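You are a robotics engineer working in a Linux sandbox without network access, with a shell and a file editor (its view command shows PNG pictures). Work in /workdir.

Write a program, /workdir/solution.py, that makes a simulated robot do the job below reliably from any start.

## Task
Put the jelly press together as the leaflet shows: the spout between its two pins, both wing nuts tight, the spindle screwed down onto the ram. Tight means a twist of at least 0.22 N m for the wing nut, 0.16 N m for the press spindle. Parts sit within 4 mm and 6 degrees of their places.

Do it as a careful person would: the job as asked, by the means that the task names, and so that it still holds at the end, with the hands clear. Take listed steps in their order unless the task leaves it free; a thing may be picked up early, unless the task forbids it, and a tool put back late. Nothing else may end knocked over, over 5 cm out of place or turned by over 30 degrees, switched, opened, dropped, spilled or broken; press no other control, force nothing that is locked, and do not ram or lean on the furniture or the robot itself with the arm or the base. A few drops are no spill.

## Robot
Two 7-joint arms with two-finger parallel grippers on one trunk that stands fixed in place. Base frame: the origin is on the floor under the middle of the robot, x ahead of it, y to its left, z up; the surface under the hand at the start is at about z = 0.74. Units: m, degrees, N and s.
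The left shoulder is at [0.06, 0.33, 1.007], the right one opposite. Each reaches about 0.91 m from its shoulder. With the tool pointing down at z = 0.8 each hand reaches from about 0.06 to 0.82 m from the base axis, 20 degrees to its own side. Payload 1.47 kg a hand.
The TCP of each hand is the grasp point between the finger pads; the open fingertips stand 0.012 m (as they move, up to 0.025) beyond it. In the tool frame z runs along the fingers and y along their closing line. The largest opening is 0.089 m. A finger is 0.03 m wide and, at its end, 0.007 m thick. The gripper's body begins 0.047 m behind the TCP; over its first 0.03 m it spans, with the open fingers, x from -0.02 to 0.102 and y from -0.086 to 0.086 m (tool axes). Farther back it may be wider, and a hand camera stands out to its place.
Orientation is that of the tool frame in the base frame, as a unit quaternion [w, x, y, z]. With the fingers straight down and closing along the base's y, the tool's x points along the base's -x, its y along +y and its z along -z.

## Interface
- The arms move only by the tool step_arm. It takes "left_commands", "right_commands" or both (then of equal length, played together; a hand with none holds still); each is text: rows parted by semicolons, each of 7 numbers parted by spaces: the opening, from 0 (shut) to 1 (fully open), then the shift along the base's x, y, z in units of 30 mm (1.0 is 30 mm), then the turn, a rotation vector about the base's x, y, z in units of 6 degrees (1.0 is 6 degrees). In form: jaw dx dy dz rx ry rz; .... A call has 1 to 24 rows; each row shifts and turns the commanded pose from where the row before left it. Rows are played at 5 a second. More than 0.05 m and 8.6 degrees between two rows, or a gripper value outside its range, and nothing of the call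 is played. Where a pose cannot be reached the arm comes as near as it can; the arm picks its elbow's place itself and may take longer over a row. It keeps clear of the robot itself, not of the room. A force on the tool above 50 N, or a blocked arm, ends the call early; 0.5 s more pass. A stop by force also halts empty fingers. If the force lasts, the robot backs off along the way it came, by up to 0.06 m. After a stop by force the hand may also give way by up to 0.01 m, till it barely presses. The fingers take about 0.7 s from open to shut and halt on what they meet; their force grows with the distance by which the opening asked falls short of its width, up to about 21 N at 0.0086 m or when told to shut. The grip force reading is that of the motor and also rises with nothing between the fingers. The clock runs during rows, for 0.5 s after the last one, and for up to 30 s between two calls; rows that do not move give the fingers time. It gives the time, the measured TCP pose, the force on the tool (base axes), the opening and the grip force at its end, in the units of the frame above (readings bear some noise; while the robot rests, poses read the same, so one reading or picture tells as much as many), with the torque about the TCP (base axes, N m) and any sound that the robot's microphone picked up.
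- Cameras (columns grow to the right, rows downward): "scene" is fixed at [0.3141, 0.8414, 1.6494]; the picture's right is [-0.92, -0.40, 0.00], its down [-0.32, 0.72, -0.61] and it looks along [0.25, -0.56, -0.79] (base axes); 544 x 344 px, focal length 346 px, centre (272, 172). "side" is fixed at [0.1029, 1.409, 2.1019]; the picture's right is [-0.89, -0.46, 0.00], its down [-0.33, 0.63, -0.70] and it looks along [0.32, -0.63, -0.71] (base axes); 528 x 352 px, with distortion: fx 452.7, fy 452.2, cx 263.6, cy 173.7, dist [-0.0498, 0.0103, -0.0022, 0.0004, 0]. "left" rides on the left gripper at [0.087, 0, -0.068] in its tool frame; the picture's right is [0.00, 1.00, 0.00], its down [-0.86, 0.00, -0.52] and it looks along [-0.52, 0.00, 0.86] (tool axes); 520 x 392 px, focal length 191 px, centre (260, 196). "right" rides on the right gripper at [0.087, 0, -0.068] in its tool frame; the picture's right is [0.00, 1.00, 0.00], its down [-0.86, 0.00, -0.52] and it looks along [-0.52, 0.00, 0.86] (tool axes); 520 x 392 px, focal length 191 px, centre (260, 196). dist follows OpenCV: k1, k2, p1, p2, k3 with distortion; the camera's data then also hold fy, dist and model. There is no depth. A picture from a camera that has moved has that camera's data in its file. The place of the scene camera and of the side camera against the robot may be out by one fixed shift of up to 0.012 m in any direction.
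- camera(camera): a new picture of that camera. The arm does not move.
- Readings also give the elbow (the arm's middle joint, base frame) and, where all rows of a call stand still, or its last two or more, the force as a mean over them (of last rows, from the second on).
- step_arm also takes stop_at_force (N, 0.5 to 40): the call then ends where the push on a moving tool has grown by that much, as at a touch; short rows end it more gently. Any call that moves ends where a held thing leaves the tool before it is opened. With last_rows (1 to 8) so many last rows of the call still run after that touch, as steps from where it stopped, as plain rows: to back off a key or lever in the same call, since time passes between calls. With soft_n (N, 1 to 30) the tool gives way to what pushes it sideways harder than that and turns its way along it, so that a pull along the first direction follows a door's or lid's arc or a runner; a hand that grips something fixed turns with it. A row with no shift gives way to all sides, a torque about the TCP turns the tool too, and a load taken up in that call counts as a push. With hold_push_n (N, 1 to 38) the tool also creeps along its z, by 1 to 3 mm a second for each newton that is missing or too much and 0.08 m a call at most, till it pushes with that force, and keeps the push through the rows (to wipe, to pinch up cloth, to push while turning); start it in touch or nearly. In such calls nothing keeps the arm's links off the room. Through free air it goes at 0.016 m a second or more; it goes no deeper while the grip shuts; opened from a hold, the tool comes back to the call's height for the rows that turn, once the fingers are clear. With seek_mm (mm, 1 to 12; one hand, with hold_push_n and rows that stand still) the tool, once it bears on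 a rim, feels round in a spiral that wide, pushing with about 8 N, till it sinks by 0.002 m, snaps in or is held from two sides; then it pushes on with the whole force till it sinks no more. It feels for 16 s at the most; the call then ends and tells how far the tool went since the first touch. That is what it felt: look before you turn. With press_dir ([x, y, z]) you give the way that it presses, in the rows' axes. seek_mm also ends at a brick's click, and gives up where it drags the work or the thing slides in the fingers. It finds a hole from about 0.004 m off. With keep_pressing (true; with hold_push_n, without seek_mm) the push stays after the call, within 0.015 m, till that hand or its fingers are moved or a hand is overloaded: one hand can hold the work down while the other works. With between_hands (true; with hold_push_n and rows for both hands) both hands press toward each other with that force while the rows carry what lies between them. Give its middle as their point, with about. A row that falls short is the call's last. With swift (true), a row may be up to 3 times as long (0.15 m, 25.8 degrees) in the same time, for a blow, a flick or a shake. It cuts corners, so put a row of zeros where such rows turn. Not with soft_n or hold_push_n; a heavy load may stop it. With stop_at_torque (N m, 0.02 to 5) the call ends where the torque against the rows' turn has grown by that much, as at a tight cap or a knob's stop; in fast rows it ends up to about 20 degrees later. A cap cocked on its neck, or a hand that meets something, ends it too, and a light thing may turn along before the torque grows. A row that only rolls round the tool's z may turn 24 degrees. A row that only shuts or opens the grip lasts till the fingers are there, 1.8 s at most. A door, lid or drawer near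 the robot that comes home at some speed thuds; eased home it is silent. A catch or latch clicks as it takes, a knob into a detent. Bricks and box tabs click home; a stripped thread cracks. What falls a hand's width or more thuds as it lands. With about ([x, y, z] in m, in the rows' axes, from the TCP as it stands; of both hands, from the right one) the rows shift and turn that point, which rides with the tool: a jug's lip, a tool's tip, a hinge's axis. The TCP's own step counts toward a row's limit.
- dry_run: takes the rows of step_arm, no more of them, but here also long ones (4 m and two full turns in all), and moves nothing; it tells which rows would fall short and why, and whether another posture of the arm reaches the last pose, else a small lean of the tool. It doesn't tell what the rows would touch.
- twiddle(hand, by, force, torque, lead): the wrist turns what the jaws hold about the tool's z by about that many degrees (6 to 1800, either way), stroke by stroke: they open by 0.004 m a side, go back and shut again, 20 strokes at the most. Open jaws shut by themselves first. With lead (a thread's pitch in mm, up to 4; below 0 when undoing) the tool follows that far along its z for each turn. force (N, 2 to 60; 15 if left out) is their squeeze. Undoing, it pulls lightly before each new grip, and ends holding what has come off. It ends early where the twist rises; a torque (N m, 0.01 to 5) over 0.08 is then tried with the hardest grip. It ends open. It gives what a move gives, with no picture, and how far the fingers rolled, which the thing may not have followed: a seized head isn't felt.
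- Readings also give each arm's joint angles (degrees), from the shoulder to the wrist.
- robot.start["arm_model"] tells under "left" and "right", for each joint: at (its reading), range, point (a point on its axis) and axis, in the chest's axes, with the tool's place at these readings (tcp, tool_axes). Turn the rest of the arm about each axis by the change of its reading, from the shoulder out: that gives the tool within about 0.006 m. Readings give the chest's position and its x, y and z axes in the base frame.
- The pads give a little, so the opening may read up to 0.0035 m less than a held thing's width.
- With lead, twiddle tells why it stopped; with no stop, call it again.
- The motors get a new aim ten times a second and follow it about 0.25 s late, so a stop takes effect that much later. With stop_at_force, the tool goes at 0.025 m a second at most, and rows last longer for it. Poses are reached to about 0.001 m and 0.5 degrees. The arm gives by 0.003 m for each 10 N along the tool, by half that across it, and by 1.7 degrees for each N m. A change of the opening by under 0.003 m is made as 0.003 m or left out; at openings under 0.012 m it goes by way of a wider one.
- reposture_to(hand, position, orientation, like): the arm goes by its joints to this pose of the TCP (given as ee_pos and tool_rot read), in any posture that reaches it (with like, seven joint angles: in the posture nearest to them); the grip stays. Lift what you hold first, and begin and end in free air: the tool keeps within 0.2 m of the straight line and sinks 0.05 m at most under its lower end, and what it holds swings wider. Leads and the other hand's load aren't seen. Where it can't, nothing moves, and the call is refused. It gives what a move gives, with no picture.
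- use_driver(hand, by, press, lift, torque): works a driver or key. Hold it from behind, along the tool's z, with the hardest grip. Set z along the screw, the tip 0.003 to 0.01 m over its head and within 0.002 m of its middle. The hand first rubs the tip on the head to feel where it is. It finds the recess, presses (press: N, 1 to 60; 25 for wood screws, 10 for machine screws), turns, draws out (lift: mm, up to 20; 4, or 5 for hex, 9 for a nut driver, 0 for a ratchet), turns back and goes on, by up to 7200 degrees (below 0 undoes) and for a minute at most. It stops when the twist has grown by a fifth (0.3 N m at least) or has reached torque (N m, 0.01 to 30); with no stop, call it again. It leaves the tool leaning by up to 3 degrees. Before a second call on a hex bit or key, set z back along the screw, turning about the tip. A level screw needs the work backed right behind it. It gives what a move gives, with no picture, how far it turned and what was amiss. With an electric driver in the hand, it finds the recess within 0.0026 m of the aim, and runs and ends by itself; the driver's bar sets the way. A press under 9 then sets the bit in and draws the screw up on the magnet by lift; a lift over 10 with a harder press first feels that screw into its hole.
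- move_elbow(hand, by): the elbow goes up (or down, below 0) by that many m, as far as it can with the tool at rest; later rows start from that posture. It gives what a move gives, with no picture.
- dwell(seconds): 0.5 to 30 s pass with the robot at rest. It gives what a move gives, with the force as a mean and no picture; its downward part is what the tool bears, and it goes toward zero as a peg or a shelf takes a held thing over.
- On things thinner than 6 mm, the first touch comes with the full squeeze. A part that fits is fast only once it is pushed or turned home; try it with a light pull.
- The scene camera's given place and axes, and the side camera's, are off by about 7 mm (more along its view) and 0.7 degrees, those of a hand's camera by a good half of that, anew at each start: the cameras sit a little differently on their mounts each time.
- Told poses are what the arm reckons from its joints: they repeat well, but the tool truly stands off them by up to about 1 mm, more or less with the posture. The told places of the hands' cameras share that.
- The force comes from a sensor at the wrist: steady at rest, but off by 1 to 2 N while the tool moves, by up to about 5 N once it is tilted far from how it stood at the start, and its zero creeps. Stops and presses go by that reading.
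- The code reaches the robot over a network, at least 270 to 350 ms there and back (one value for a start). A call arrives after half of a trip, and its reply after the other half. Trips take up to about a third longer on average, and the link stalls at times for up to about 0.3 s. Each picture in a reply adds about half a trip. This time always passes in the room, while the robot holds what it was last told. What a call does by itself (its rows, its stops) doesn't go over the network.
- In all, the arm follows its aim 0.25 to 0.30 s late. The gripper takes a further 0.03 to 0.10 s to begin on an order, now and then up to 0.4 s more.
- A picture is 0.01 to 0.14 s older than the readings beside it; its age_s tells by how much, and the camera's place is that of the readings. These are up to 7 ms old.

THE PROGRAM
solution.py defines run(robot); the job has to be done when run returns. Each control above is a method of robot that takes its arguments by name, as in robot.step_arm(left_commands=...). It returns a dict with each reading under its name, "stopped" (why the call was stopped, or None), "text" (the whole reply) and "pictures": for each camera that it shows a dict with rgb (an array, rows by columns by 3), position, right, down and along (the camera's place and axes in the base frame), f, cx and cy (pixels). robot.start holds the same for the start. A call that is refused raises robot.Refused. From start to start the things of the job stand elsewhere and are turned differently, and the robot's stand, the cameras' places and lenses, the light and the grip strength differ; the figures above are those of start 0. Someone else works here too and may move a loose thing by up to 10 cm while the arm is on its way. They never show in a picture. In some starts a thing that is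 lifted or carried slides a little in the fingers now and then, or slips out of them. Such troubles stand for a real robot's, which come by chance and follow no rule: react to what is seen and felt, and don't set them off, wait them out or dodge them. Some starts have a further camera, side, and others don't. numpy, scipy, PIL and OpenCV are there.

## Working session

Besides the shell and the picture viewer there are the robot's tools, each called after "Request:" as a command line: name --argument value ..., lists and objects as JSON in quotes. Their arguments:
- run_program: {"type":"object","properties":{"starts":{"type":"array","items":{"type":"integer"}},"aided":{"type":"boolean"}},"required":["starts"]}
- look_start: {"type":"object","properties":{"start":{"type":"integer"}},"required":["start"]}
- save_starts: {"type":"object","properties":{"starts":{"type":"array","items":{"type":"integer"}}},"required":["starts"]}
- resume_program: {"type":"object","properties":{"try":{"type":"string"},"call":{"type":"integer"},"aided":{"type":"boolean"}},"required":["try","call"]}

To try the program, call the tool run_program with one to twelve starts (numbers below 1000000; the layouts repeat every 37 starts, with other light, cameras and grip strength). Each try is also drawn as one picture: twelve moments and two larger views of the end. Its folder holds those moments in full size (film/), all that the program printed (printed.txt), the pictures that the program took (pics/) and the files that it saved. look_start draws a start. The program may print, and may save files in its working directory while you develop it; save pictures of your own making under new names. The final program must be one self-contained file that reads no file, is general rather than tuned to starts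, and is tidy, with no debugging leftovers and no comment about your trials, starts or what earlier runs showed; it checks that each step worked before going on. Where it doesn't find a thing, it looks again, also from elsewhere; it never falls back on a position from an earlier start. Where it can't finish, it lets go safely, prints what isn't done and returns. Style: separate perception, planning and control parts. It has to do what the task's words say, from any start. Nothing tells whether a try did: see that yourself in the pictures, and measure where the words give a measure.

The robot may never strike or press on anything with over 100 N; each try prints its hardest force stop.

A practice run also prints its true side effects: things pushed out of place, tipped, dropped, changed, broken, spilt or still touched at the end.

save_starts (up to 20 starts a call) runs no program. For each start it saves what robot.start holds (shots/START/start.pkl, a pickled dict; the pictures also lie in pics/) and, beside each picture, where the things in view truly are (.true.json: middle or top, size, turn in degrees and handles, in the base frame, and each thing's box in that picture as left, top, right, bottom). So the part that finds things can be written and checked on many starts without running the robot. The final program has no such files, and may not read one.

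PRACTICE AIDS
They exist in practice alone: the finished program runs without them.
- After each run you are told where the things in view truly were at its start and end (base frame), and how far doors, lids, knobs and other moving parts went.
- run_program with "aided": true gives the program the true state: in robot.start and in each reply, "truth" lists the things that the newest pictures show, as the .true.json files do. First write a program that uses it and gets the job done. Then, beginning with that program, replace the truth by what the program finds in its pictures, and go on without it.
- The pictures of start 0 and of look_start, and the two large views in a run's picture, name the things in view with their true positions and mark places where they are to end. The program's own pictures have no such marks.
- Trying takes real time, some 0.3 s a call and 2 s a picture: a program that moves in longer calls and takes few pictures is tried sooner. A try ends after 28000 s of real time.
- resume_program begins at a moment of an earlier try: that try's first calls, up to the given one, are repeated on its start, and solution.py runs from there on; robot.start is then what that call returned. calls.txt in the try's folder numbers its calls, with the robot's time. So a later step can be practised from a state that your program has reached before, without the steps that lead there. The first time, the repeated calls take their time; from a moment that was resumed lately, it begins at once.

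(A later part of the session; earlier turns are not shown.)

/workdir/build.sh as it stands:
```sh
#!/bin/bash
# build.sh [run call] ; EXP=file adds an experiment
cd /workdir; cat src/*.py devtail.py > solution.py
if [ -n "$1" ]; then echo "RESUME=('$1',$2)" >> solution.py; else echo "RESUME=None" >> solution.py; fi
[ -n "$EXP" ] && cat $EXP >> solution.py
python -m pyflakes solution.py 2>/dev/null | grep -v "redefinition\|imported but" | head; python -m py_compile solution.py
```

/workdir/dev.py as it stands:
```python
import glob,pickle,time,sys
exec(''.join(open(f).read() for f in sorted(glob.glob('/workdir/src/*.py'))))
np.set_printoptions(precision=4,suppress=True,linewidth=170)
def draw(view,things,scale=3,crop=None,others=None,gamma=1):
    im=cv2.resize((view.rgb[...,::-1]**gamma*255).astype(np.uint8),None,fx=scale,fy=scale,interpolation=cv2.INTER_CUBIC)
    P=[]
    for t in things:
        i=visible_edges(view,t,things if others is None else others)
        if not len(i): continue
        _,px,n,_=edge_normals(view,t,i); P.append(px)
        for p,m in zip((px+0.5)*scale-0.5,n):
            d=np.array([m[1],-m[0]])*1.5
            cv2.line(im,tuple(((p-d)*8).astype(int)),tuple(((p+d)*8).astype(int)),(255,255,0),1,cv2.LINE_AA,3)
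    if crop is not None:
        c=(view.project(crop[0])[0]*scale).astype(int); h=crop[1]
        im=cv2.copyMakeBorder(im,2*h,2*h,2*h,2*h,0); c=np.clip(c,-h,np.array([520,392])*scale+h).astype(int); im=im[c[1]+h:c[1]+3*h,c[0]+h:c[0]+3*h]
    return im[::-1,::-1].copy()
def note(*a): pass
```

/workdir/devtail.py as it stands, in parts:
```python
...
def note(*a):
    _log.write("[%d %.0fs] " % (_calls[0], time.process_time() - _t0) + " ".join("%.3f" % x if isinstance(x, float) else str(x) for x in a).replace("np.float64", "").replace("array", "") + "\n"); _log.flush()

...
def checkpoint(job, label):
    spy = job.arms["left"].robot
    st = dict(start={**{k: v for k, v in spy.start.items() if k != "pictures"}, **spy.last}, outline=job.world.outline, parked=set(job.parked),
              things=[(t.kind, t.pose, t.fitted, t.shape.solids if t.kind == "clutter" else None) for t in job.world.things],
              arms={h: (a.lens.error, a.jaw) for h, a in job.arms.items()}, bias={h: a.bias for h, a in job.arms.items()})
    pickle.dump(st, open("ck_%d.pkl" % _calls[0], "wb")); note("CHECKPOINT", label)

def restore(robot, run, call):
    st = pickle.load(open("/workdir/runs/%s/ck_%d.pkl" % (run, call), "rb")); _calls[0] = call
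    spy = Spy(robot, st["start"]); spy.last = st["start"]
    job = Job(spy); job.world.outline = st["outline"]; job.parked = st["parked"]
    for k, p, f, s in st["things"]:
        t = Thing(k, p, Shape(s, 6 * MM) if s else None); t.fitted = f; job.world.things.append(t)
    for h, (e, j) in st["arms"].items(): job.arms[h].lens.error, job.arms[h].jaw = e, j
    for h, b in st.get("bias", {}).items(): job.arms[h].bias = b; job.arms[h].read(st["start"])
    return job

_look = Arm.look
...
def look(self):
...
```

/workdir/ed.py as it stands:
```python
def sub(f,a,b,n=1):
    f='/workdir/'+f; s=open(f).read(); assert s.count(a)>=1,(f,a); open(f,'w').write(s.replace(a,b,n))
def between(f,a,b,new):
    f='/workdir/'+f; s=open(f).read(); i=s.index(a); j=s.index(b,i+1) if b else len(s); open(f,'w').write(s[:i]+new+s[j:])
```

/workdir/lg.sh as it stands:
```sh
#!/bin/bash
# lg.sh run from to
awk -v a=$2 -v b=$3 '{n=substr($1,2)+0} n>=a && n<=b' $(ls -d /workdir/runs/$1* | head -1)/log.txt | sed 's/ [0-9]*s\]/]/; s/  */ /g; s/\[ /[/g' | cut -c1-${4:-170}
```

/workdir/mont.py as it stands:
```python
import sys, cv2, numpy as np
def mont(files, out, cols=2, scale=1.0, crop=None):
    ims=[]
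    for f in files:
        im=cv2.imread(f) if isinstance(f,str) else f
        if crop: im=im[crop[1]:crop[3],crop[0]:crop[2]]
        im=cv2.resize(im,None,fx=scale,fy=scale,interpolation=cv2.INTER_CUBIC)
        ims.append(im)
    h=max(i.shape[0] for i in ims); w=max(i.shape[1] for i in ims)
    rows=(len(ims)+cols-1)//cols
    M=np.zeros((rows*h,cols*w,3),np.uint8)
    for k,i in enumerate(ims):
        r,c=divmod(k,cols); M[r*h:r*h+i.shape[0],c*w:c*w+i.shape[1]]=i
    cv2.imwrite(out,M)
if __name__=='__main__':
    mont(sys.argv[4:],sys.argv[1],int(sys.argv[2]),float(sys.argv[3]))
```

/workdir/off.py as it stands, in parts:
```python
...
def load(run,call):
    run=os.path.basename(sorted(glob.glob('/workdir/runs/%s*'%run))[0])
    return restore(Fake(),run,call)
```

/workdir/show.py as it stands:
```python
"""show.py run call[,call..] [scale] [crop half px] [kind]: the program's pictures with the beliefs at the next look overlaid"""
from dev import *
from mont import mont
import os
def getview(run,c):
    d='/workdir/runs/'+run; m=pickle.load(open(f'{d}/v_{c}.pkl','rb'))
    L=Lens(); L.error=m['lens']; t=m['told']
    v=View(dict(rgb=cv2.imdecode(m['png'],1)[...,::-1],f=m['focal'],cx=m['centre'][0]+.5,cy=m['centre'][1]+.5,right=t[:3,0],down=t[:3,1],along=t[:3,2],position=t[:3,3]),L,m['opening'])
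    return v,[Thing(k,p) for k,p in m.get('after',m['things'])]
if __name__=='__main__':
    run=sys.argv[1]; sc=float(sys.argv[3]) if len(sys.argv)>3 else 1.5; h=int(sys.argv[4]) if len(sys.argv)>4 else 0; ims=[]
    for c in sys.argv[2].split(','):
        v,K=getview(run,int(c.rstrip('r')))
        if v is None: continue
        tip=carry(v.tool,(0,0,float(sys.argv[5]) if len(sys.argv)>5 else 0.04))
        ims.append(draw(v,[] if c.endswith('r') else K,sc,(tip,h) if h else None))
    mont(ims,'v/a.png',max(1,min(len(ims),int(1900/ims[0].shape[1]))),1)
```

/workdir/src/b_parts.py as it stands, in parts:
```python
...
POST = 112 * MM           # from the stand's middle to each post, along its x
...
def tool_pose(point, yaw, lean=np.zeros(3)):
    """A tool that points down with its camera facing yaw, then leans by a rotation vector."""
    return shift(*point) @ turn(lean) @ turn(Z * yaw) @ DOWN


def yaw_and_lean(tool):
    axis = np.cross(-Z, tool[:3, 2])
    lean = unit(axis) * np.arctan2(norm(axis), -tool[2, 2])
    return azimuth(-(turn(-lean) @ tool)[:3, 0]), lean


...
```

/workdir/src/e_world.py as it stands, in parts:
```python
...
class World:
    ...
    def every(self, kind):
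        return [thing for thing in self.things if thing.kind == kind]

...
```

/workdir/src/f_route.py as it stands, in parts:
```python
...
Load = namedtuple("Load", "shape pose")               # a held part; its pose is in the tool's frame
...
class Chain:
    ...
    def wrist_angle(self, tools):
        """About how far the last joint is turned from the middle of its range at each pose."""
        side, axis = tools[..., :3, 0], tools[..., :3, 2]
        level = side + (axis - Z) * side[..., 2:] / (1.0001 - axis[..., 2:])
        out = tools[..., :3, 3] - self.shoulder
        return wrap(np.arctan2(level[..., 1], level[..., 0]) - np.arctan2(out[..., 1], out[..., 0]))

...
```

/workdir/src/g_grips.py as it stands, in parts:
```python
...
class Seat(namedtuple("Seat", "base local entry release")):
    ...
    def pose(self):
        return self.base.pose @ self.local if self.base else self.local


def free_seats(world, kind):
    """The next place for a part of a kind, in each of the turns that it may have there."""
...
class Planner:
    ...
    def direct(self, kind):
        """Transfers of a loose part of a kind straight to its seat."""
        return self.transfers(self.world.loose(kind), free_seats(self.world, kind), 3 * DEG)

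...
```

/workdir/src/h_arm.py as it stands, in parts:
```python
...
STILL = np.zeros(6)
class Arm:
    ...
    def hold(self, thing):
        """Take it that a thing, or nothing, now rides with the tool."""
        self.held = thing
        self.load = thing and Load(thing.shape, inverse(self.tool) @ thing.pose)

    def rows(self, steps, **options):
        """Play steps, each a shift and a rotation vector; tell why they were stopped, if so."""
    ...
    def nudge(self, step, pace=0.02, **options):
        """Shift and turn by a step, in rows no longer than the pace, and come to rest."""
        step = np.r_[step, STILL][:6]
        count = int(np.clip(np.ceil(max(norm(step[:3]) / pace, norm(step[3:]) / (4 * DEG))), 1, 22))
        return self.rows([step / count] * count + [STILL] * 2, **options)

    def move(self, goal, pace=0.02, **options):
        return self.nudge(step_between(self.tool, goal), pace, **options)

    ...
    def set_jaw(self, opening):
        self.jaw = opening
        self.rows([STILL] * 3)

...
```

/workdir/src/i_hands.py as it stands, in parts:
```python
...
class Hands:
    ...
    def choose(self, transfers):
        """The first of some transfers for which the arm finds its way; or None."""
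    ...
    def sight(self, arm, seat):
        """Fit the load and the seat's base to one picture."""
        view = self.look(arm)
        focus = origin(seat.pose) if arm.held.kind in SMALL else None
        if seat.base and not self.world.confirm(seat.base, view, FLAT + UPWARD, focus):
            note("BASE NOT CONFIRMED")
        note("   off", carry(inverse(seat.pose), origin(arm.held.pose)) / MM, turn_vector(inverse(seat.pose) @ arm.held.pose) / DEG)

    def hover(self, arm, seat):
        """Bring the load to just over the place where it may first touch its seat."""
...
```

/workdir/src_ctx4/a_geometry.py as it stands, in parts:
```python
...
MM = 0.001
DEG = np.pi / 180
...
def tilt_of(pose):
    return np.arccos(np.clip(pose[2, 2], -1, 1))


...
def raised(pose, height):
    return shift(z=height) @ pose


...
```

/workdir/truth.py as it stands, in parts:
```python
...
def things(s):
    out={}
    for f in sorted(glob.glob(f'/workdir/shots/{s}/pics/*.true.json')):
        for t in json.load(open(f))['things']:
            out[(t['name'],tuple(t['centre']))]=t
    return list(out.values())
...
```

View /workdir/runs/022_start42/film.png

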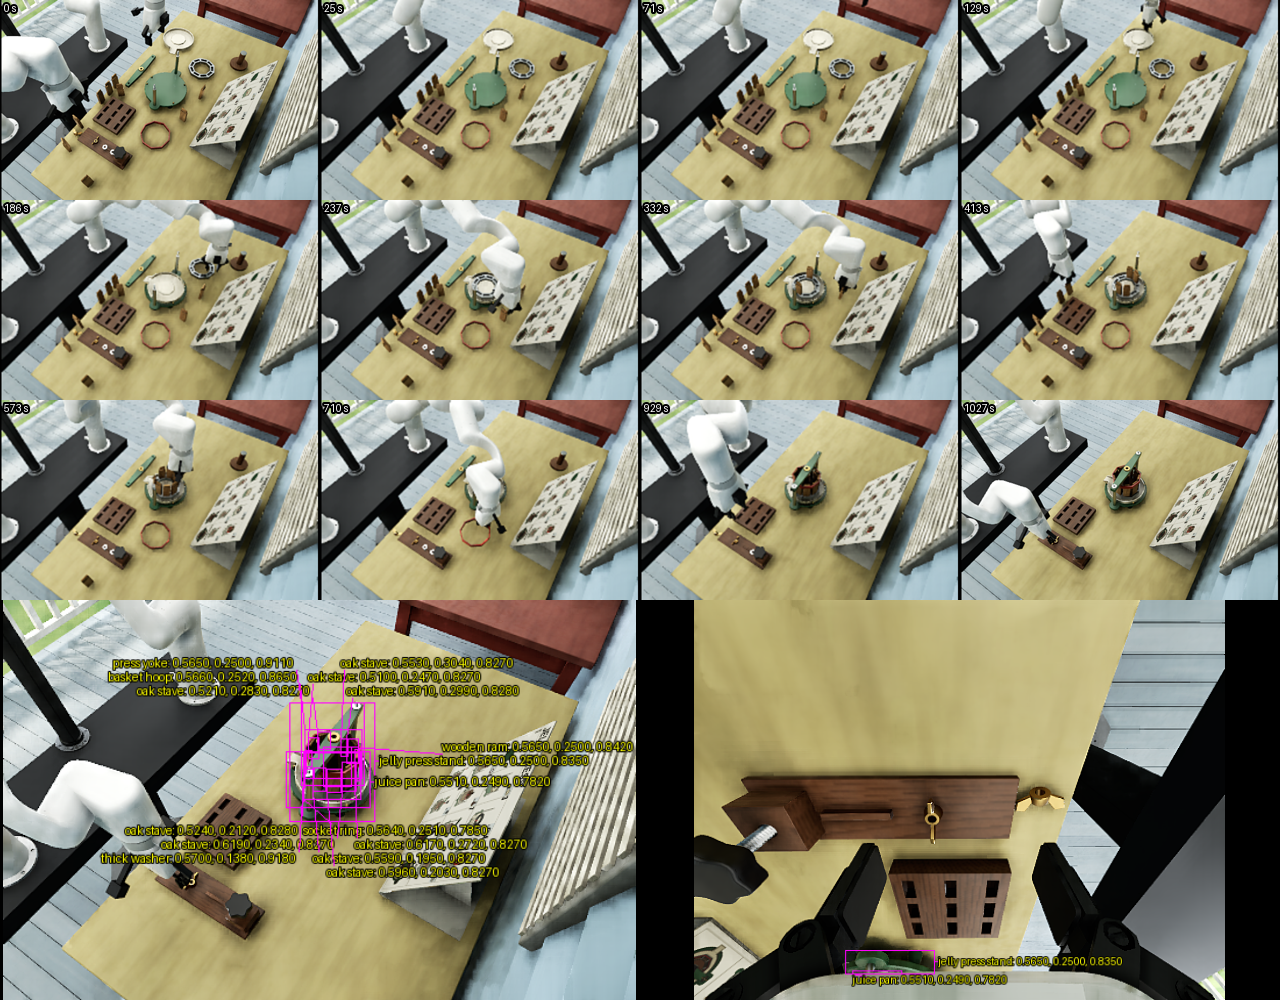

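```bash
cd /workdir && export OMP_NUM_THREADS=1 && python show.py 022_start42 465,470,475,477 1.7
```

```text
(no output)
```

View /workdir/v/a.png

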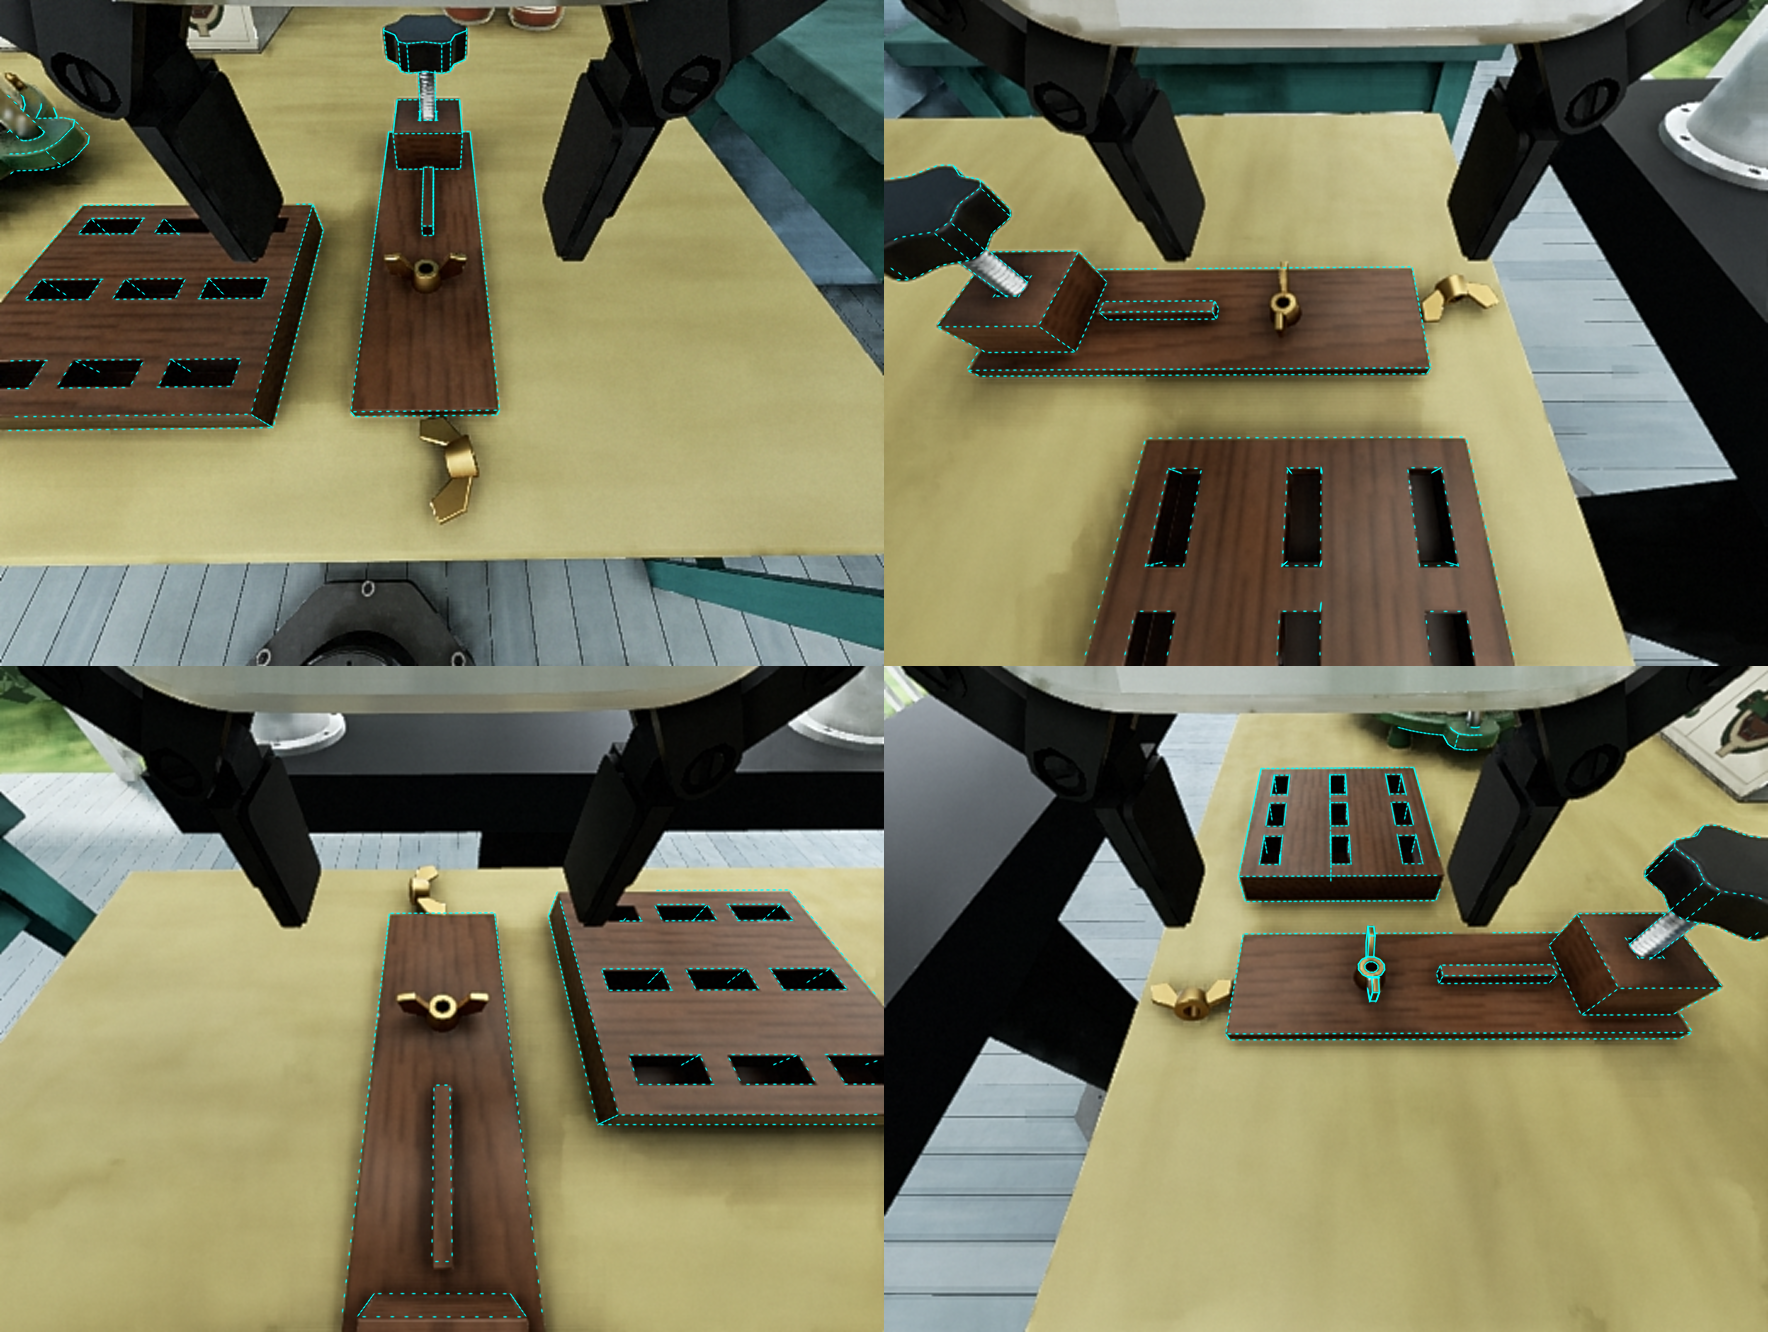

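```bash
cd /workdir && cat > e4.py <<'EOF'

def experiment(robot):
    job = restore(robot, "022_start42", 477)
    w = job.world
    w.things = [t for t in w.things if not (t.kind == "nut" and tilt_of(t.pose) > 0.5)]
    seats = [s for s in free_seats(w, "nut")]
    for x in (POST, -POST):
        pass
    take, seat = job.choose(job.planner.direct("nut"))
    arm = job.take(take)
    job.hover(arm, seat)
    note("wrist", arm.chain.wrist_angle(arm.tool) / DEG, np.degrees(arm.joints))
    checkpoint(job, "over")
    pickle.dump((arm.hand, arm.load.pose, seat.pose), open("held.pkl", "wb"))
    arm.nudge(-Z * 12 * MM, 0.001, stop_at_force=3)
    note("LEFT", (arm.held.pose[2, 3] - seat.pose[2, 3]) / MM)
    job.sight(arm, seat)
    for k in range(3):
        arm.rows([np.r_[0, 0, 0, 0, 0, -15 * DEG]] * 3 + [STILL] * 2, hold_push_n=3, stop_at_torque=0.2)
        note(arm.reply["text"][:600])
        note("LEFT", (arm.held.pose[2, 3] - seat.pose[2, 3]) / MM, np.degrees(arm.joints))
    job.sight(arm, seat)
    arm.nudge(Z * 3 * MM, 0.0007, stop_at_force=4)
    job.sight(arm, seat)
EOF
EXP=e4.py ./build.sh; tail -3 runs/022_start42/calls.txt
```

```text
475 1021.9 s camera
476 1026.3 s step_arm
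477 1026.6 s camera
```

Request:
resume_program --try "022_start42" --call 477

```text
start 42: the program ran to its end; ended at 1090 s after 31 calls; force stops 0; side effects: jp nut1 is still touched; picture: runs/023_start42/film.png
truly, at the start (base frame, m): jelly press stand middle [0.565, 0.25, 0.835], turned -87.0 degrees; juice pan middle [0.435, 0.605, 0.75], turned 12.0 degrees; socket ring middle [0.656, 0.484, 0.749], turned -86.0 degrees; oak stave middle [0.333, 0.143, 0.787], turned 83.0 degrees; oak stave middle [0.333, 0.03, 0.787], turned -86.0 degrees; oak stave middle [0.334, 0.091, 0.787], turned -90.0 degrees; oak stave middle [0.37, -0.234, 0.787], turned -29.0 degrees; oak stave middle [0.336, -0.127, 0.787], turned 173.0 degrees; oak stave middle [0.716, 0.155, 0.787], turned 168.0 degrees; oak stave middle [0.544, -0.298, 0.787], turned -98.0 degrees; oak stave middle [0.389, 0.113, 0.787], turned -137.0 degrees; oak stave middle [0.732, 0.317, 0.787], turned 89.0 degrees; basket hoop middle [0.652, 0.02, 0.748], turned -3.0 degrees; wooden ram middle [0.814, 0.627, 0.788], turned -61.0 degrees; press yoke middle [0.382, 0.297, 0.751], turned -91.0 degrees; thick washer middle [0.501, -0.15, 0.758], turned -90.0 degrees
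truly, at the end (base frame, m): jelly press stand middle [0.565, 0.25, 0.835], turned -87.0 degrees; juice pan middle [0.551, 0.249, 0.782], turned -87.0 degrees; socket ring middle [0.564, 0.251, 0.785], turned 73.0 degrees; oak stave middle [0.591, 0.299, 0.828], turned 153.0 degrees; oak stave middle [0.521, 0.283, 0.827], turned -127.0 degrees; oak stave middle [0.524, 0.212, 0.827], turned -47.0 degrees; oak stave middle [0.617, 0.272, 0.827], turned -67.0 degrees; oak stave middle [0.619, 0.234, 0.827], turned -107.0 degrees; oak stave middle [0.559, 0.195, 0.827], turned -7.0 degrees; oak stave middle [0.51, 0.247, 0.827], turned 93.0 degrees; oak stave middle [0.553, 0.304, 0.827], turned 13.0 degrees; oak stave middle [0.596, 0.203, 0.827], turned 33.0 degrees; basket hoop middle [0.566, 0.252, 0.865], turned -7.0 degrees; wooden ram middle [0.565, 0.25, 0.842], turned 122.0 degrees; press yoke middle [0.565, 0.25, 0.911], turned 93.0 degrees; thick washer middle [0.57, 0.138, 0.918], turned -175.0 degrees
```

```bash
cd /workdir && export OMP_NUM_THREADS=1 && ./lg.sh 023_start42 477 530 260; ls runs/023_start42/v_*
```

```text
[478] . r 22x[-65.8 -199.7 239.6 0.1 0. 73.7] p [358.7 -370. 1079.5] F [-0.5, 0.0, 0.5] T [0.03, -0.04, 0.0] w88.8 g0 
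[479] . r 11x[-58.8 -180.3 0.4 -0.1 0. 66.2] p [299.7 -551.6 1080.1] F [-0.1, -0.8, 0.4] T [0.13, 0.02, -0.01] w88.8 g0 
[480] . r 4x[0. 0. 0. 0. 0. 0.] p [299.7 -551.5 1080.1] F [-0.1, -0.6, 0.3] T [0.11, 0.02, -0.01] w88.8 g0 
[481] . r reposture_to {'position': [0.2997, -0.5515, 1.0801], 'orientation': [0.001, 0.907, 0.42, 0.0], 'like': [-42.65465205693853, -29.644701543309846, 0.0, 125.98349377386864, -0.04297387003992638, 83.5498705140637, -92.34654304289118]} p [300.3 -551.4 108
[481] relaxed right [-40. -30. -2. 126. -1. 84. -92.]
[481] TAKE left nut [0.45 -0.15 0.758] lean 0.000 width 0.003 opening 0.025
[482] . l 23x[149.8 -700. 0. -0.1 -0.3 -40.7] p [449.7 -149.3 1079.6] F [0.2, 0.1, 0.1] T [-0.02, 0.02, 0.0] w25.2 g0 
[483] confirm nut 0.790 [-0.265 -0.134 -0. ] 0.800 [-0.336 -0.14 -0.052] [0. 0. 1.118]
[484] . l 17x[0.7 -0.4 -274. 0.1 -0.2 0.2] p [450.8 -149.4 805.2] F [0.5, 0.3, 0.1] T [-0.03, 0.07, 0.0] w25.2 g0 
[485] confirm nut 0.600 [-0.075 0.366 0. ] 0.700 [-0.445 0.863 -0.146] [0. 0. 1.461]
[486] . l 3x[-0.7 0.8 -3.3 -0.1 0.3 1.7] p [450.3 -148.6 802.5] F [0.5, 0.0, 0.1] T [0.01, 0.06, 0.0] w25.2 g0 
[487] . l 6x[-0.2 0. -18.2 0.2 -0.2 -0. ] {'stop_at_force': 6} p [449.7 -149. 783.4] F [0.4, 0.1, 0.0] T [-0.01, 0.04, 0.0] w25.2 g0 
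[488] . l 3x[0. 0. 0. 0. 0. 0.] p [449.8 -149.8 786. ] F [0.1, 0.0, 3.1] T [-0.01, 0.05, 0.0] w4.1 g26 
[489] . l 9x[0. 0. 30. 0. 0. 0.] p [449.8 -148.5 814.2] F [0.3, 0.0, -0.3] T [0.01, 0.03, -0.01] w4.1 g27 
[490] inhand nut 0.580 0.640 [0. 0. 0.8] [-0. -0. 0.] 
[491] . l 22x[60.3 144.3 183.8 -0.2 0. 91. ] p [510.1 -5.1 998.1] F [0.3, 0.1, 0.1] T [0.0, 0.03, 0.01] w4.1 g26 
[492] . l 13x[60.4 145.2 -0.1 0. -0. 90.9] p [569.7 139.6 997.7] F [0.4, 0.2, -0.1] T [-0.03, 0.04, -0.01] w4.1 g26 
[493] inhand nut 0.620 0.620 [-0. -0. -0.] [-0. -0. -0.] 
[493] confirm stand 0.340 [0.041 -0.186 0. ] 0.370 [0.681 -0.462 -0.017] [0. 0. -0.403]
[493] off [0.181 -0.757 27.578] [0.261 -0.015 -0.109]
[494] . l 3x[0.9 0.2 0. 0. 0.3 0.1] p [570.7 140.3 997.6] F [0.3, 0.1, -0.1] T [-0.01, 0.04, -0.01] w4.1 g26 
[495] . l 4x[-0.1 -0.5 -7.5 -0. 0.3 0.1] {'stop_at_force': 4} p [570.9 139.8 990.7] F [0.4, 0.2, -0.2] T [-0.03, 0.05, 0.01] w4.1 g26 
[496] inhand nut 0.550 0.540 [-0. -0. -0.] [0. -0. -0.] 
[496] confirm stand 0.370 [0.032 0.005 -0. ] 0.400 [0.362 0.004 -0.009] [0. 0. -0.31]
[496] off [-0.317 -0.088 20.812] [-0.438 0.176 0.407]
[497] . l 3x[-0.2 -0.2 0. -0.2 -0.4 -0.4] p [570. 139.2 990.5] F [0.5, 0.2, -0.1] T [-0.01, 0.08, -0.01] w4.1 g26 
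[498] . l 6x[0.7 0.4 -16.6 -0. 0.3 0.1] {'stop_at_force': 4} p [571. 139.7 973.1] F [0.3, 0.0, 0.1] T [-0.01, 0.04, 0.01] w4.1 g26 
[499] inhand nut 0.600 0.590 [-0. -0. -0.] [-0. -0. -0.] 
[499] confirm stand 0.430 [-0.09 -0.04 0. ] 0.430 [-0.102 -0.346 0.024] [0. 0. -0.196]
[499] off [0.239 0.305 3.644] [-0.254 -0.235 0.015]
[500] . l 3x[-0.5 0.1 0.4 0.2 -0.2 -0. ] {'stop_at_force': 4} p [571.2 139.6 974.3] F [0.4, 0.4, -0.1] T [-0.05, 0.06, 0.0] w4.1 g26 
[500] wrist 113.231 [24.6 14.6 -4.6 97.3 0.9 68.5 112.5]
[500] CHECKPOINT over
[501] . l 14x[0. 0. -12. 0. 0. 0.] {'stop_at_force': 3} p [571.1 139.7 968.1] F [0.4, -0.1, 0.4] T [0.02, 0.06, -0.01] w4.1 g26 stopped in row 9 (left hand): the force on the tool changed by as much as was asked; the commanded pose now lies on the row's line, 
[501] LEFT -1.371
[502] inhand nut 0.620 0.620 [-0. -0. 0.] [-0. -0. -0.] 
[502] confirm stand 0.410 [0.038 0.012 -0. ] 0.510 [-0.936 -1.435 -0.017] [0. 0. 0.111]
[502] off [-1.934 1.639 -1.902] [-0.056 0.453 -0.094]
[503] . l 5x[0. 0. 0. 0. 0. -45.] {'hold_push_n': 3, 'stop_at_torque': 0.2} p [571.2 139.7 968. ] F [0.9, -0.5, 3.1] T [-0.02, 0.04, 0.0] w4.1 g26 
[503] clock: 1083.0
[503] LEFT -1.996 [20.4 14.3 0. 98.8 -0.1 66.7 67.7]
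[504] . l 5x[0. 0. 0. 0. 0. -45.] {'hold_push_n': 3, 'stop_at_torque': 0.2} p [570.9 140.1 968.1] F [1.1, -0.7, 2.5] T [-0.03, 0.03, -0.01] w4.1 g26 
[504] clock: 1084.9
[504] LEFT -1.902 [16.4 14.1 4.5 99.3 -1.3 66.3 24.2]
[505] . l 5x[0. 0. 0. 0. 0. -45.] {'hold_push_n': 3, 'stop_at_torque': 0.2} p [570.8 140. 968. ] F [1.3, -0.1, 2.7] T [-0.07, 0.05, 0.0] w4.1 g26 
[505] clock: 1086.7
[505] LEFT -2.001 [12.3 14.1 9.1 99.4 -2.5 66.2 -20.5]
[506] inhand nut 0.590 0.590 [-0. -0. 0.] [-0. -0. -0.] 
[506] confirm stand 0.250 [0.021 0.041 0. ] 0.300 [0.24 1.665 0.095] [0. 0. 0.252]
[506] off [-2.169 -0.142 -1.999] [0.48 0.354 -135.619]
[507] . l 7x[0. 0. 3. 0. 0. 0.] {'stop_at_force': 4} p [570.7 139.6 969.2] F [0.5, 0.3, -0.2] T [-0.03, 0.07, -0.01] w4.1 g26 
[508] inhand nut 0.510 0.500 [-0. -0. -0.] [-0. -0. -0.] 
[508] confirm stand 0.300 [0.012 0.033 0. ] 0.310 [0.036 -0. 0.038] [0. 0. 0.145]
[508] off [-1.521 -0.442 -0.727] [0.368 0.325 -135.531]
runs/023_start42/v_483.pkl
runs/023_start42/v_485.pkl
runs/023_start42/v_490.pkl
runs/023_start42/v_493.pkl
runs/023_start42/v_496.pkl
runs/023_start42/v_499.pkl
runs/023_start42/v_502.pkl
runs/023_start42/v_506.pkl
runs/023_start42/v_508.pkl
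```

```bash
cd /workdir && export OMP_NUM_THREADS=1 && python show.py 023_start42 496r,499r,502r,506r,496,499,502,506 4.5 235 0.035
```

```text
(no output)
```

View /workdir/v/a.png

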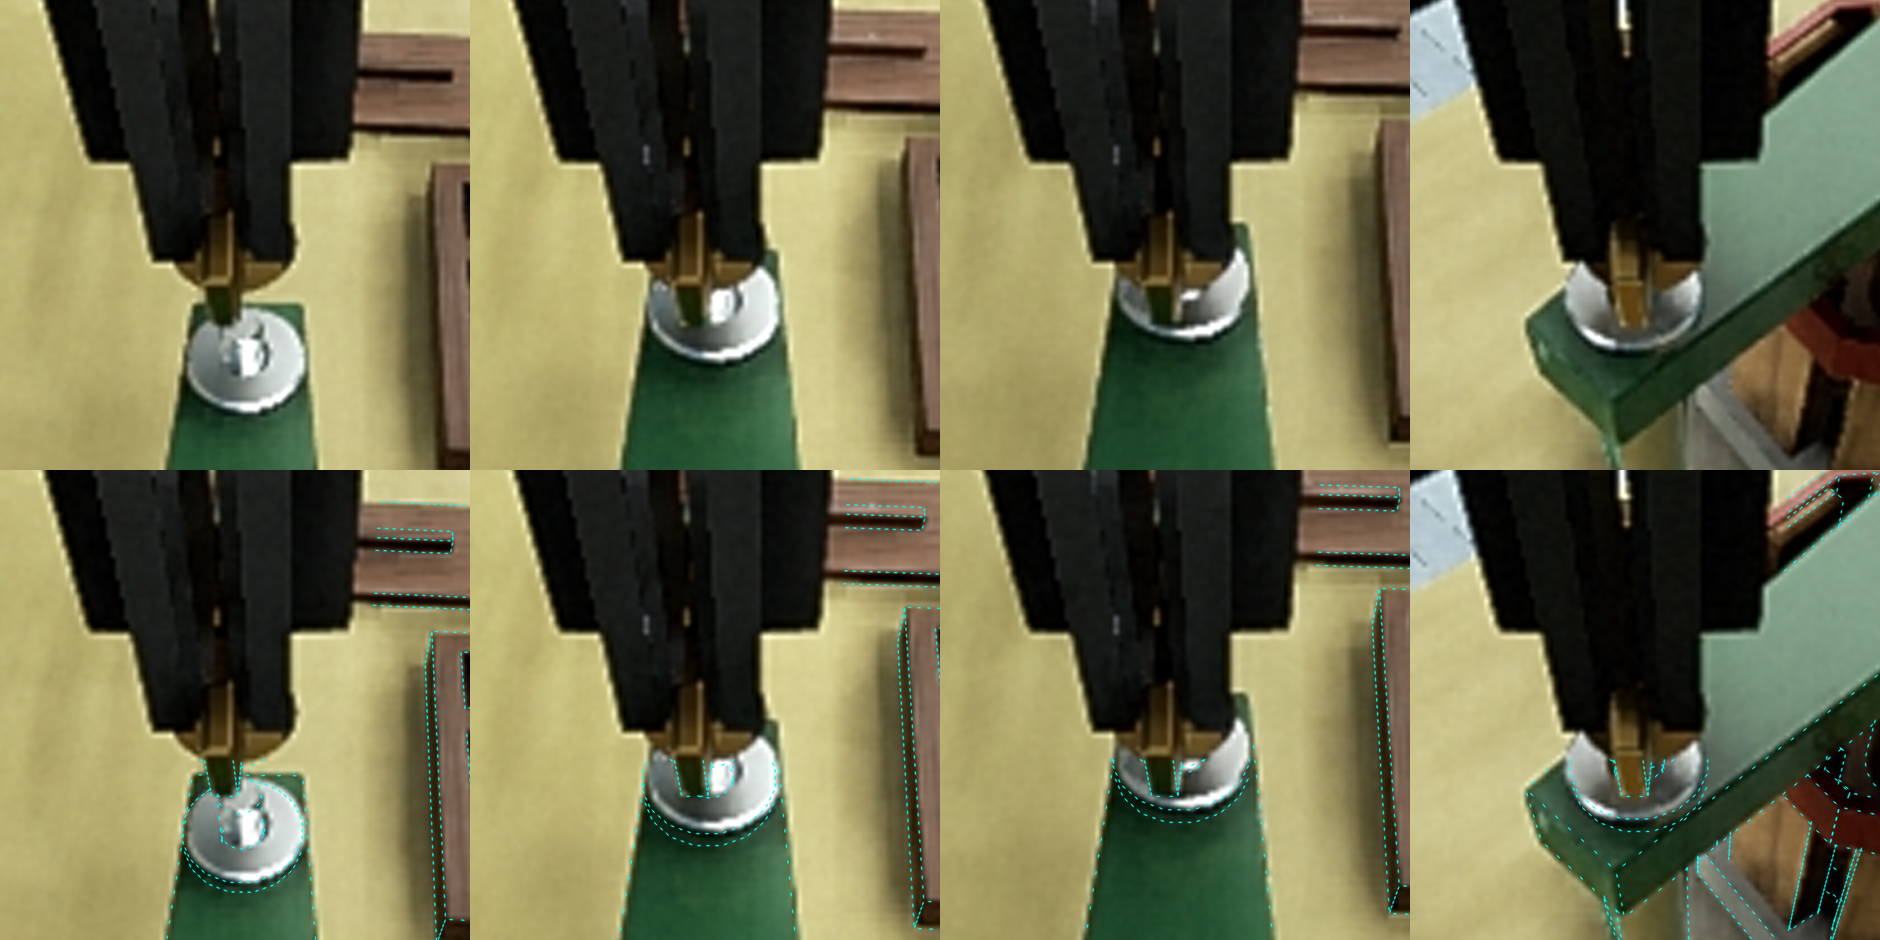

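```bash
cd /workdir && python - <<'EOF'
from ed import *
sub('devtail.py','bias={h: a.bias for h, a in job.arms.items()})','bias={h: a.bias for h, a in job.arms.items()},\n              held={h: (job.world.things.index(a.held), a.load.pose) for h, a in job.arms.items() if a.held})')
sub('devtail.py','    return job\n','''    for h, (i, p) in st.get("held", {}).items(): a = job.arms[h]; a.held = job.world.things[i]; a.load = Load(a.held.shape, p)
    return job
''')
EOF
cat > e4.py <<'EOF'

def experiment(robot):
    job = restore(robot, "023_start42", 500)
    w = job.world
    hand, load, seat = pickle.load(open("/workdir/runs/023_start42/held.pkl", "rb"))
    arm = job.arms[hand]; arm.hold(w.every("nut")[0])
    arm.nudge([-0.5*MM, 0, -12 * MM], 0.001, stop_at_force=3)
    for k in range(6):
        arm.rows([np.r_[0, 0, 0, 0, 0, -15 * DEG]] * 3 + [STILL] * 2, hold_push_n=5, stop_at_torque=0.2)
        if k == 0: note(arm.reply["text"].replace("\n", " | "))
    arm.look()
    arm.nudge(Z * 5 * MM, 0.0007, stop_at_force=8)
    arm.look()
    checkpoint(job, "x")
EOF
EXP=e4.py ./build.sh; sed -n '498,502p' runs/023_start42/calls.txt
```

```text
498 1075.9 s step_arm
499 1076.2 s camera
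500 1077.9 s step_arm
501 1080.6 s step_arm
502 1080.9 s camera
```

Request:
resume_program --try "023_start42" --call 500

```text
start 42: the program ran to its end; ended at 1096 s after 10 calls; force stops 0; side effects: jp nut1 is still touched; picture: runs/024_start42/film.png
truly, at the start (base frame, m): jelly press stand middle [0.565, 0.25, 0.835], turned -87.0 degrees; juice pan middle [0.435, 0.605, 0.75], turned 12.0 degrees; socket ring middle [0.656, 0.484, 0.749], turned -86.0 degrees; oak stave middle [0.333, 0.143, 0.787], turned 83.0 degrees; oak stave middle [0.333, 0.03, 0.787], turned -86.0 degrees; oak stave middle [0.334, 0.091, 0.787], turned -90.0 degrees; oak stave middle [0.37, -0.234, 0.787], turned -29.0 degrees; oak stave middle [0.336, -0.127, 0.787], turned 173.0 degrees; oak stave middle [0.716, 0.155, 0.787], turned 168.0 degrees; oak stave middle [0.544, -0.298, 0.787], turned -98.0 degrees; oak stave middle [0.389, 0.113, 0.787], turned -137.0 degrees; oak stave middle [0.732, 0.317, 0.787], turned 89.0 degrees; basket hoop middle [0.652, 0.02, 0.748], turned -3.0 degrees; wooden ram middle [0.814, 0.627, 0.788], turned -61.0 degrees; press yoke middle [0.382, 0.297, 0.751], turned -91.0 degrees; thick washer middle [0.501, -0.15, 0.758], turned -90.0 degrees
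truly, at the end (base frame, m): jelly press stand middle [0.565, 0.25, 0.835], turned -87.0 degrees; juice pan middle [0.551, 0.249, 0.782], turned -87.0 degrees; socket ring middle [0.564, 0.251, 0.785], turned 73.0 degrees; oak stave middle [0.591, 0.299, 0.828], turned 153.0 degrees; oak stave middle [0.521, 0.283, 0.827], turned -127.0 degrees; oak stave middle [0.524, 0.212, 0.827], turned -47.0 degrees; oak stave middle [0.617, 0.272, 0.827], turned -67.0 degrees; oak stave middle [0.619, 0.234, 0.827], turned -107.0 degrees; oak stave middle [0.559, 0.195, 0.827], turned -7.0 degrees; oak stave middle [0.51, 0.247, 0.827], turned 93.0 degrees; oak stave middle [0.553, 0.304, 0.827], turned 13.0 degrees; oak stave middle [0.596, 0.203, 0.827], turned 33.0 degrees; basket hoop middle [0.566, 0.252, 0.865], turned -7.0 degrees; wooden ram middle [0.565, 0.25, 0.842], turned 122.0 degrees; press yoke middle [0.565, 0.25, 0.911], turned 93.0 degrees; thick washer middle [0.57, 0.138, 0.918], turned -175.0 degrees
```

```bash
cd /workdir && ./lg.sh 024_start42 477 530 1200
```

```text
[501] . l 15x[-0.5 0. -12. 0. 0. 0. ] {'stop_at_force': 3} p [570.8 140.2 968.1] F [0.1, 0.1, 0.4] T [0.01, 0.05, -0.01] w4.1 g26 stopped in row 11 (left hand): the force on the tool changed by as much as was asked; the commanded pose now lies on the row's line, as far along as the tool got 
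[502] . l 5x[0. 0. 0. 0. 0. -45.] {'hold_push_n': 5, 'stop_at_torque': 0.2} p [571.4 138.8 968.1] F [1.6, 0.0, 4.1] T [0.01, 0.05, 0.0] w4.1 g26 
[502] clock: 1082.6 | left_ee_pos: [0.5714, 0.1388, 0.9681] | left_tool_rot: [-0.002, 0.915, 0.404, 0.004] | left_contact_force: [1.6, 0.0, 4.1] | left_mean force: [1.42, -0.02, 4.43] | left_ft_torque: [0.01, 0.05, 0.0] | left_grip_width: 0.0041 | left_grasp_force: 25.8 | left_joint angles: [20.6, 14.4, 0.0, 98.7, -0.5, 66.7, 68.4] | left_elbow: [0.176, 0.2862, 1.2781] | right_ee_pos: [0.3, -0.5514, 1.0803] | right_tool_rot: [0.001, 0.907, 0.421, 0.001] | right_contact_force: [0.0, -0.7, 0.6] | right_mean force: [0.04, -0.73, 0.59] | right_ft_torque: [0.12, 0.04, -0.01] | right_grip_width: 0.0888 | right_grasp_force: 0.0 | right_joint angles: [-40.1, -29.6, -2.0, 125.9, -1.0, 83.5, -91.5] | right_elbow: [-0.0171, -0.2681, 1.288] | left joints allow a turn about the tool's z of: [250.0, -110.0] | chest position: [0.0001, 0.0, 1.007] | chest axes: [[1.0, 0.0, 0.0], [0.0, 1.0, 0.0], [0.0, 0.0, 1.0]]
[503] . l 5x[0. 0. 0. 0. 0. -45.] {'hold_push_n': 5, 'stop_at_torque': 0.2} p [570.4 138.6 965.2] F [-1.7, -1.9, 4.9] T [-0.01, 0.11, 0.02] w4.1 g26 
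[504] . l 5x[0. 0. 0. 0. 0. -45.] {'hold_push_n': 5, 'stop_at_torque': 0.2} p [570.4 138.7 965.1] F [-1.3, -2.1, 4.7] T [0.04, 0.13, 0.04] w4.1 g26 
[505] . l 5x[0. 0. 0. 0. 0. -45.] {'hold_push_n': 5, 'stop_at_torque': 0.2} p [570.5 138.7 964.9] F [-1.6, -1.9, 5.3] T [0.01, 0.13, 0.04] w4.1 g26 
[506] . l 5x[0. 0. 0. 0. 0. -45.] {'hold_push_n': 5, 'stop_at_torque': 0.2} p [570.5 138.8 964.7] F [-2.0, -1.8, 4.9] T [0.02, 0.07, 0.03] w4.1 g26 
[507] . l 5x[0. 0. 0. 0. 0. -45.] {'hold_push_n': 5, 'stop_at_torque': 0.2} p [570.4 138.9 964.7] F [-1.3, -1.7, 5.6] T [-0.06, 0.28, 0.01] w4.1 g26 
[509] . l 10x[0. 0. 5. 0. 0. 0.] {'stop_at_force': 8} p [570.4 138.9 964.7] F [1.7, -3.1, -2.4] T [-0.06, 0.02, 0.02] w4.1 g26 
[510] CHECKPOINT x
```

```bash
cd /workdir && cat > e4.py <<'EOF'

def experiment(robot):
    job = restore(robot, "024_start42", 510)
    w = job.world
    arm = job.arms["left"]
    arm.hold(None)
    yaw = yaw_and_lean(arm.tool)[0]
    p = np.array([0.5702, 0.1383, 0.9657]) + arm.bias
    start = tool_pose(p, yaw + np.pi)
    for k in range(16):
        arm.jaw = 0.056
        arm.rows([STILL] + [np.r_[0, 0, 0, 0, 0, 22.5 * DEG]] * 8)
        arm.move(start)
        arm.set_jaw(0)
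        stopped = arm.rows([np.r_[0, 0, 0, 0, 0, -12 * DEG]] * 15 + [STILL] * 2, stop_at_torque=0.1, hold_push_n=2)
        start = raised(start, -0.625 * MM)
        if stopped:
            note(stopped)
            break
    checkpoint(job, "snug")
    for k in range(14):
        arm.rows([np.r_[0, 0, 0, 0, 0, -2 * DEG]] * 2 + [STILL] * 2, stop_at_torque=0.2)
        note("yaw", yaw_and_lean(arm.tool)[0] / DEG)
        if arm.torque[2] > 0.33: break
    arm.set_jaw(0.03)
    arm.nudge(Z * 0.03)
    arm.look()
EOF
EXP=e4.py ./build.sh
```

```text
(no output)
```

Request:
resume_program --try "024_start42" --call 510

```text
start 42: the program ran to its end; ended at 1246 s after 61 calls; force stops 0; side effects: none; picture: runs/025_start42/film.png
truly, at the start (base frame, m): jelly press stand middle [0.565, 0.25, 0.835], turned -87.0 degrees; juice pan middle [0.435, 0.605, 0.75], turned 12.0 degrees; socket ring middle [0.656, 0.484, 0.749], turned -86.0 degrees; oak stave middle [0.333, 0.143, 0.787], turned 83.0 degrees; oak stave middle [0.333, 0.03, 0.787], turned -86.0 degrees; oak stave middle [0.334, 0.091, 0.787], turned -90.0 degrees; oak stave middle [0.37, -0.234, 0.787], turned -29.0 degrees; oak stave middle [0.336, -0.127, 0.787], turned 173.0 degrees; oak stave middle [0.716, 0.155, 0.787], turned 168.0 degrees; oak stave middle [0.544, -0.298, 0.787], turned -98.0 degrees; oak stave middle [0.389, 0.113, 0.787], turned -137.0 degrees; oak stave middle [0.732, 0.317, 0.787], turned 89.0 degrees; basket hoop middle [0.652, 0.02, 0.748], turned -3.0 degrees; wooden ram middle [0.814, 0.627, 0.788], turned -61.0 degrees; press yoke middle [0.382, 0.297, 0.751], turned -91.0 degrees; thick washer middle [0.501, -0.15, 0.758], turned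 -90.0 degrees
truly, at the end (base frame, m): jelly press stand middle [0.565, 0.25, 0.835], turned -87.0 degrees; juice pan middle [0.551, 0.249, 0.782], turned -87.0 degrees; socket ring middle [0.564, 0.251, 0.785], turned 73.0 degrees; oak stave middle [0.591, 0.299, 0.828], turned 153.0 degrees; oak stave middle [0.521, 0.284, 0.827], turned -127.0 degrees; oak stave middle [0.524, 0.212, 0.827], turned -47.0 degrees; oak stave middle [0.617, 0.272, 0.827], turned -67.0 degrees; oak stave middle [0.619, 0.234, 0.827], turned -107.0 degrees; oak stave middle [0.559, 0.195, 0.827], turned -7.0 degrees; oak stave middle [0.51, 0.247, 0.827], turned 93.0 degrees; oak stave middle [0.553, 0.304, 0.827], turned 13.0 degrees; oak stave middle [0.596, 0.203, 0.827], turned 33.0 degrees; basket hoop middle [0.566, 0.252, 0.865], turned -7.0 degrees; wooden ram middle [0.565, 0.25, 0.842], turned 122.0 degrees; press yoke middle [0.565, 0.251, 0.911], turned 93.0 degrees; thick washer middle [0.57, 0.138, 0.918], turned -176.0 degrees
```

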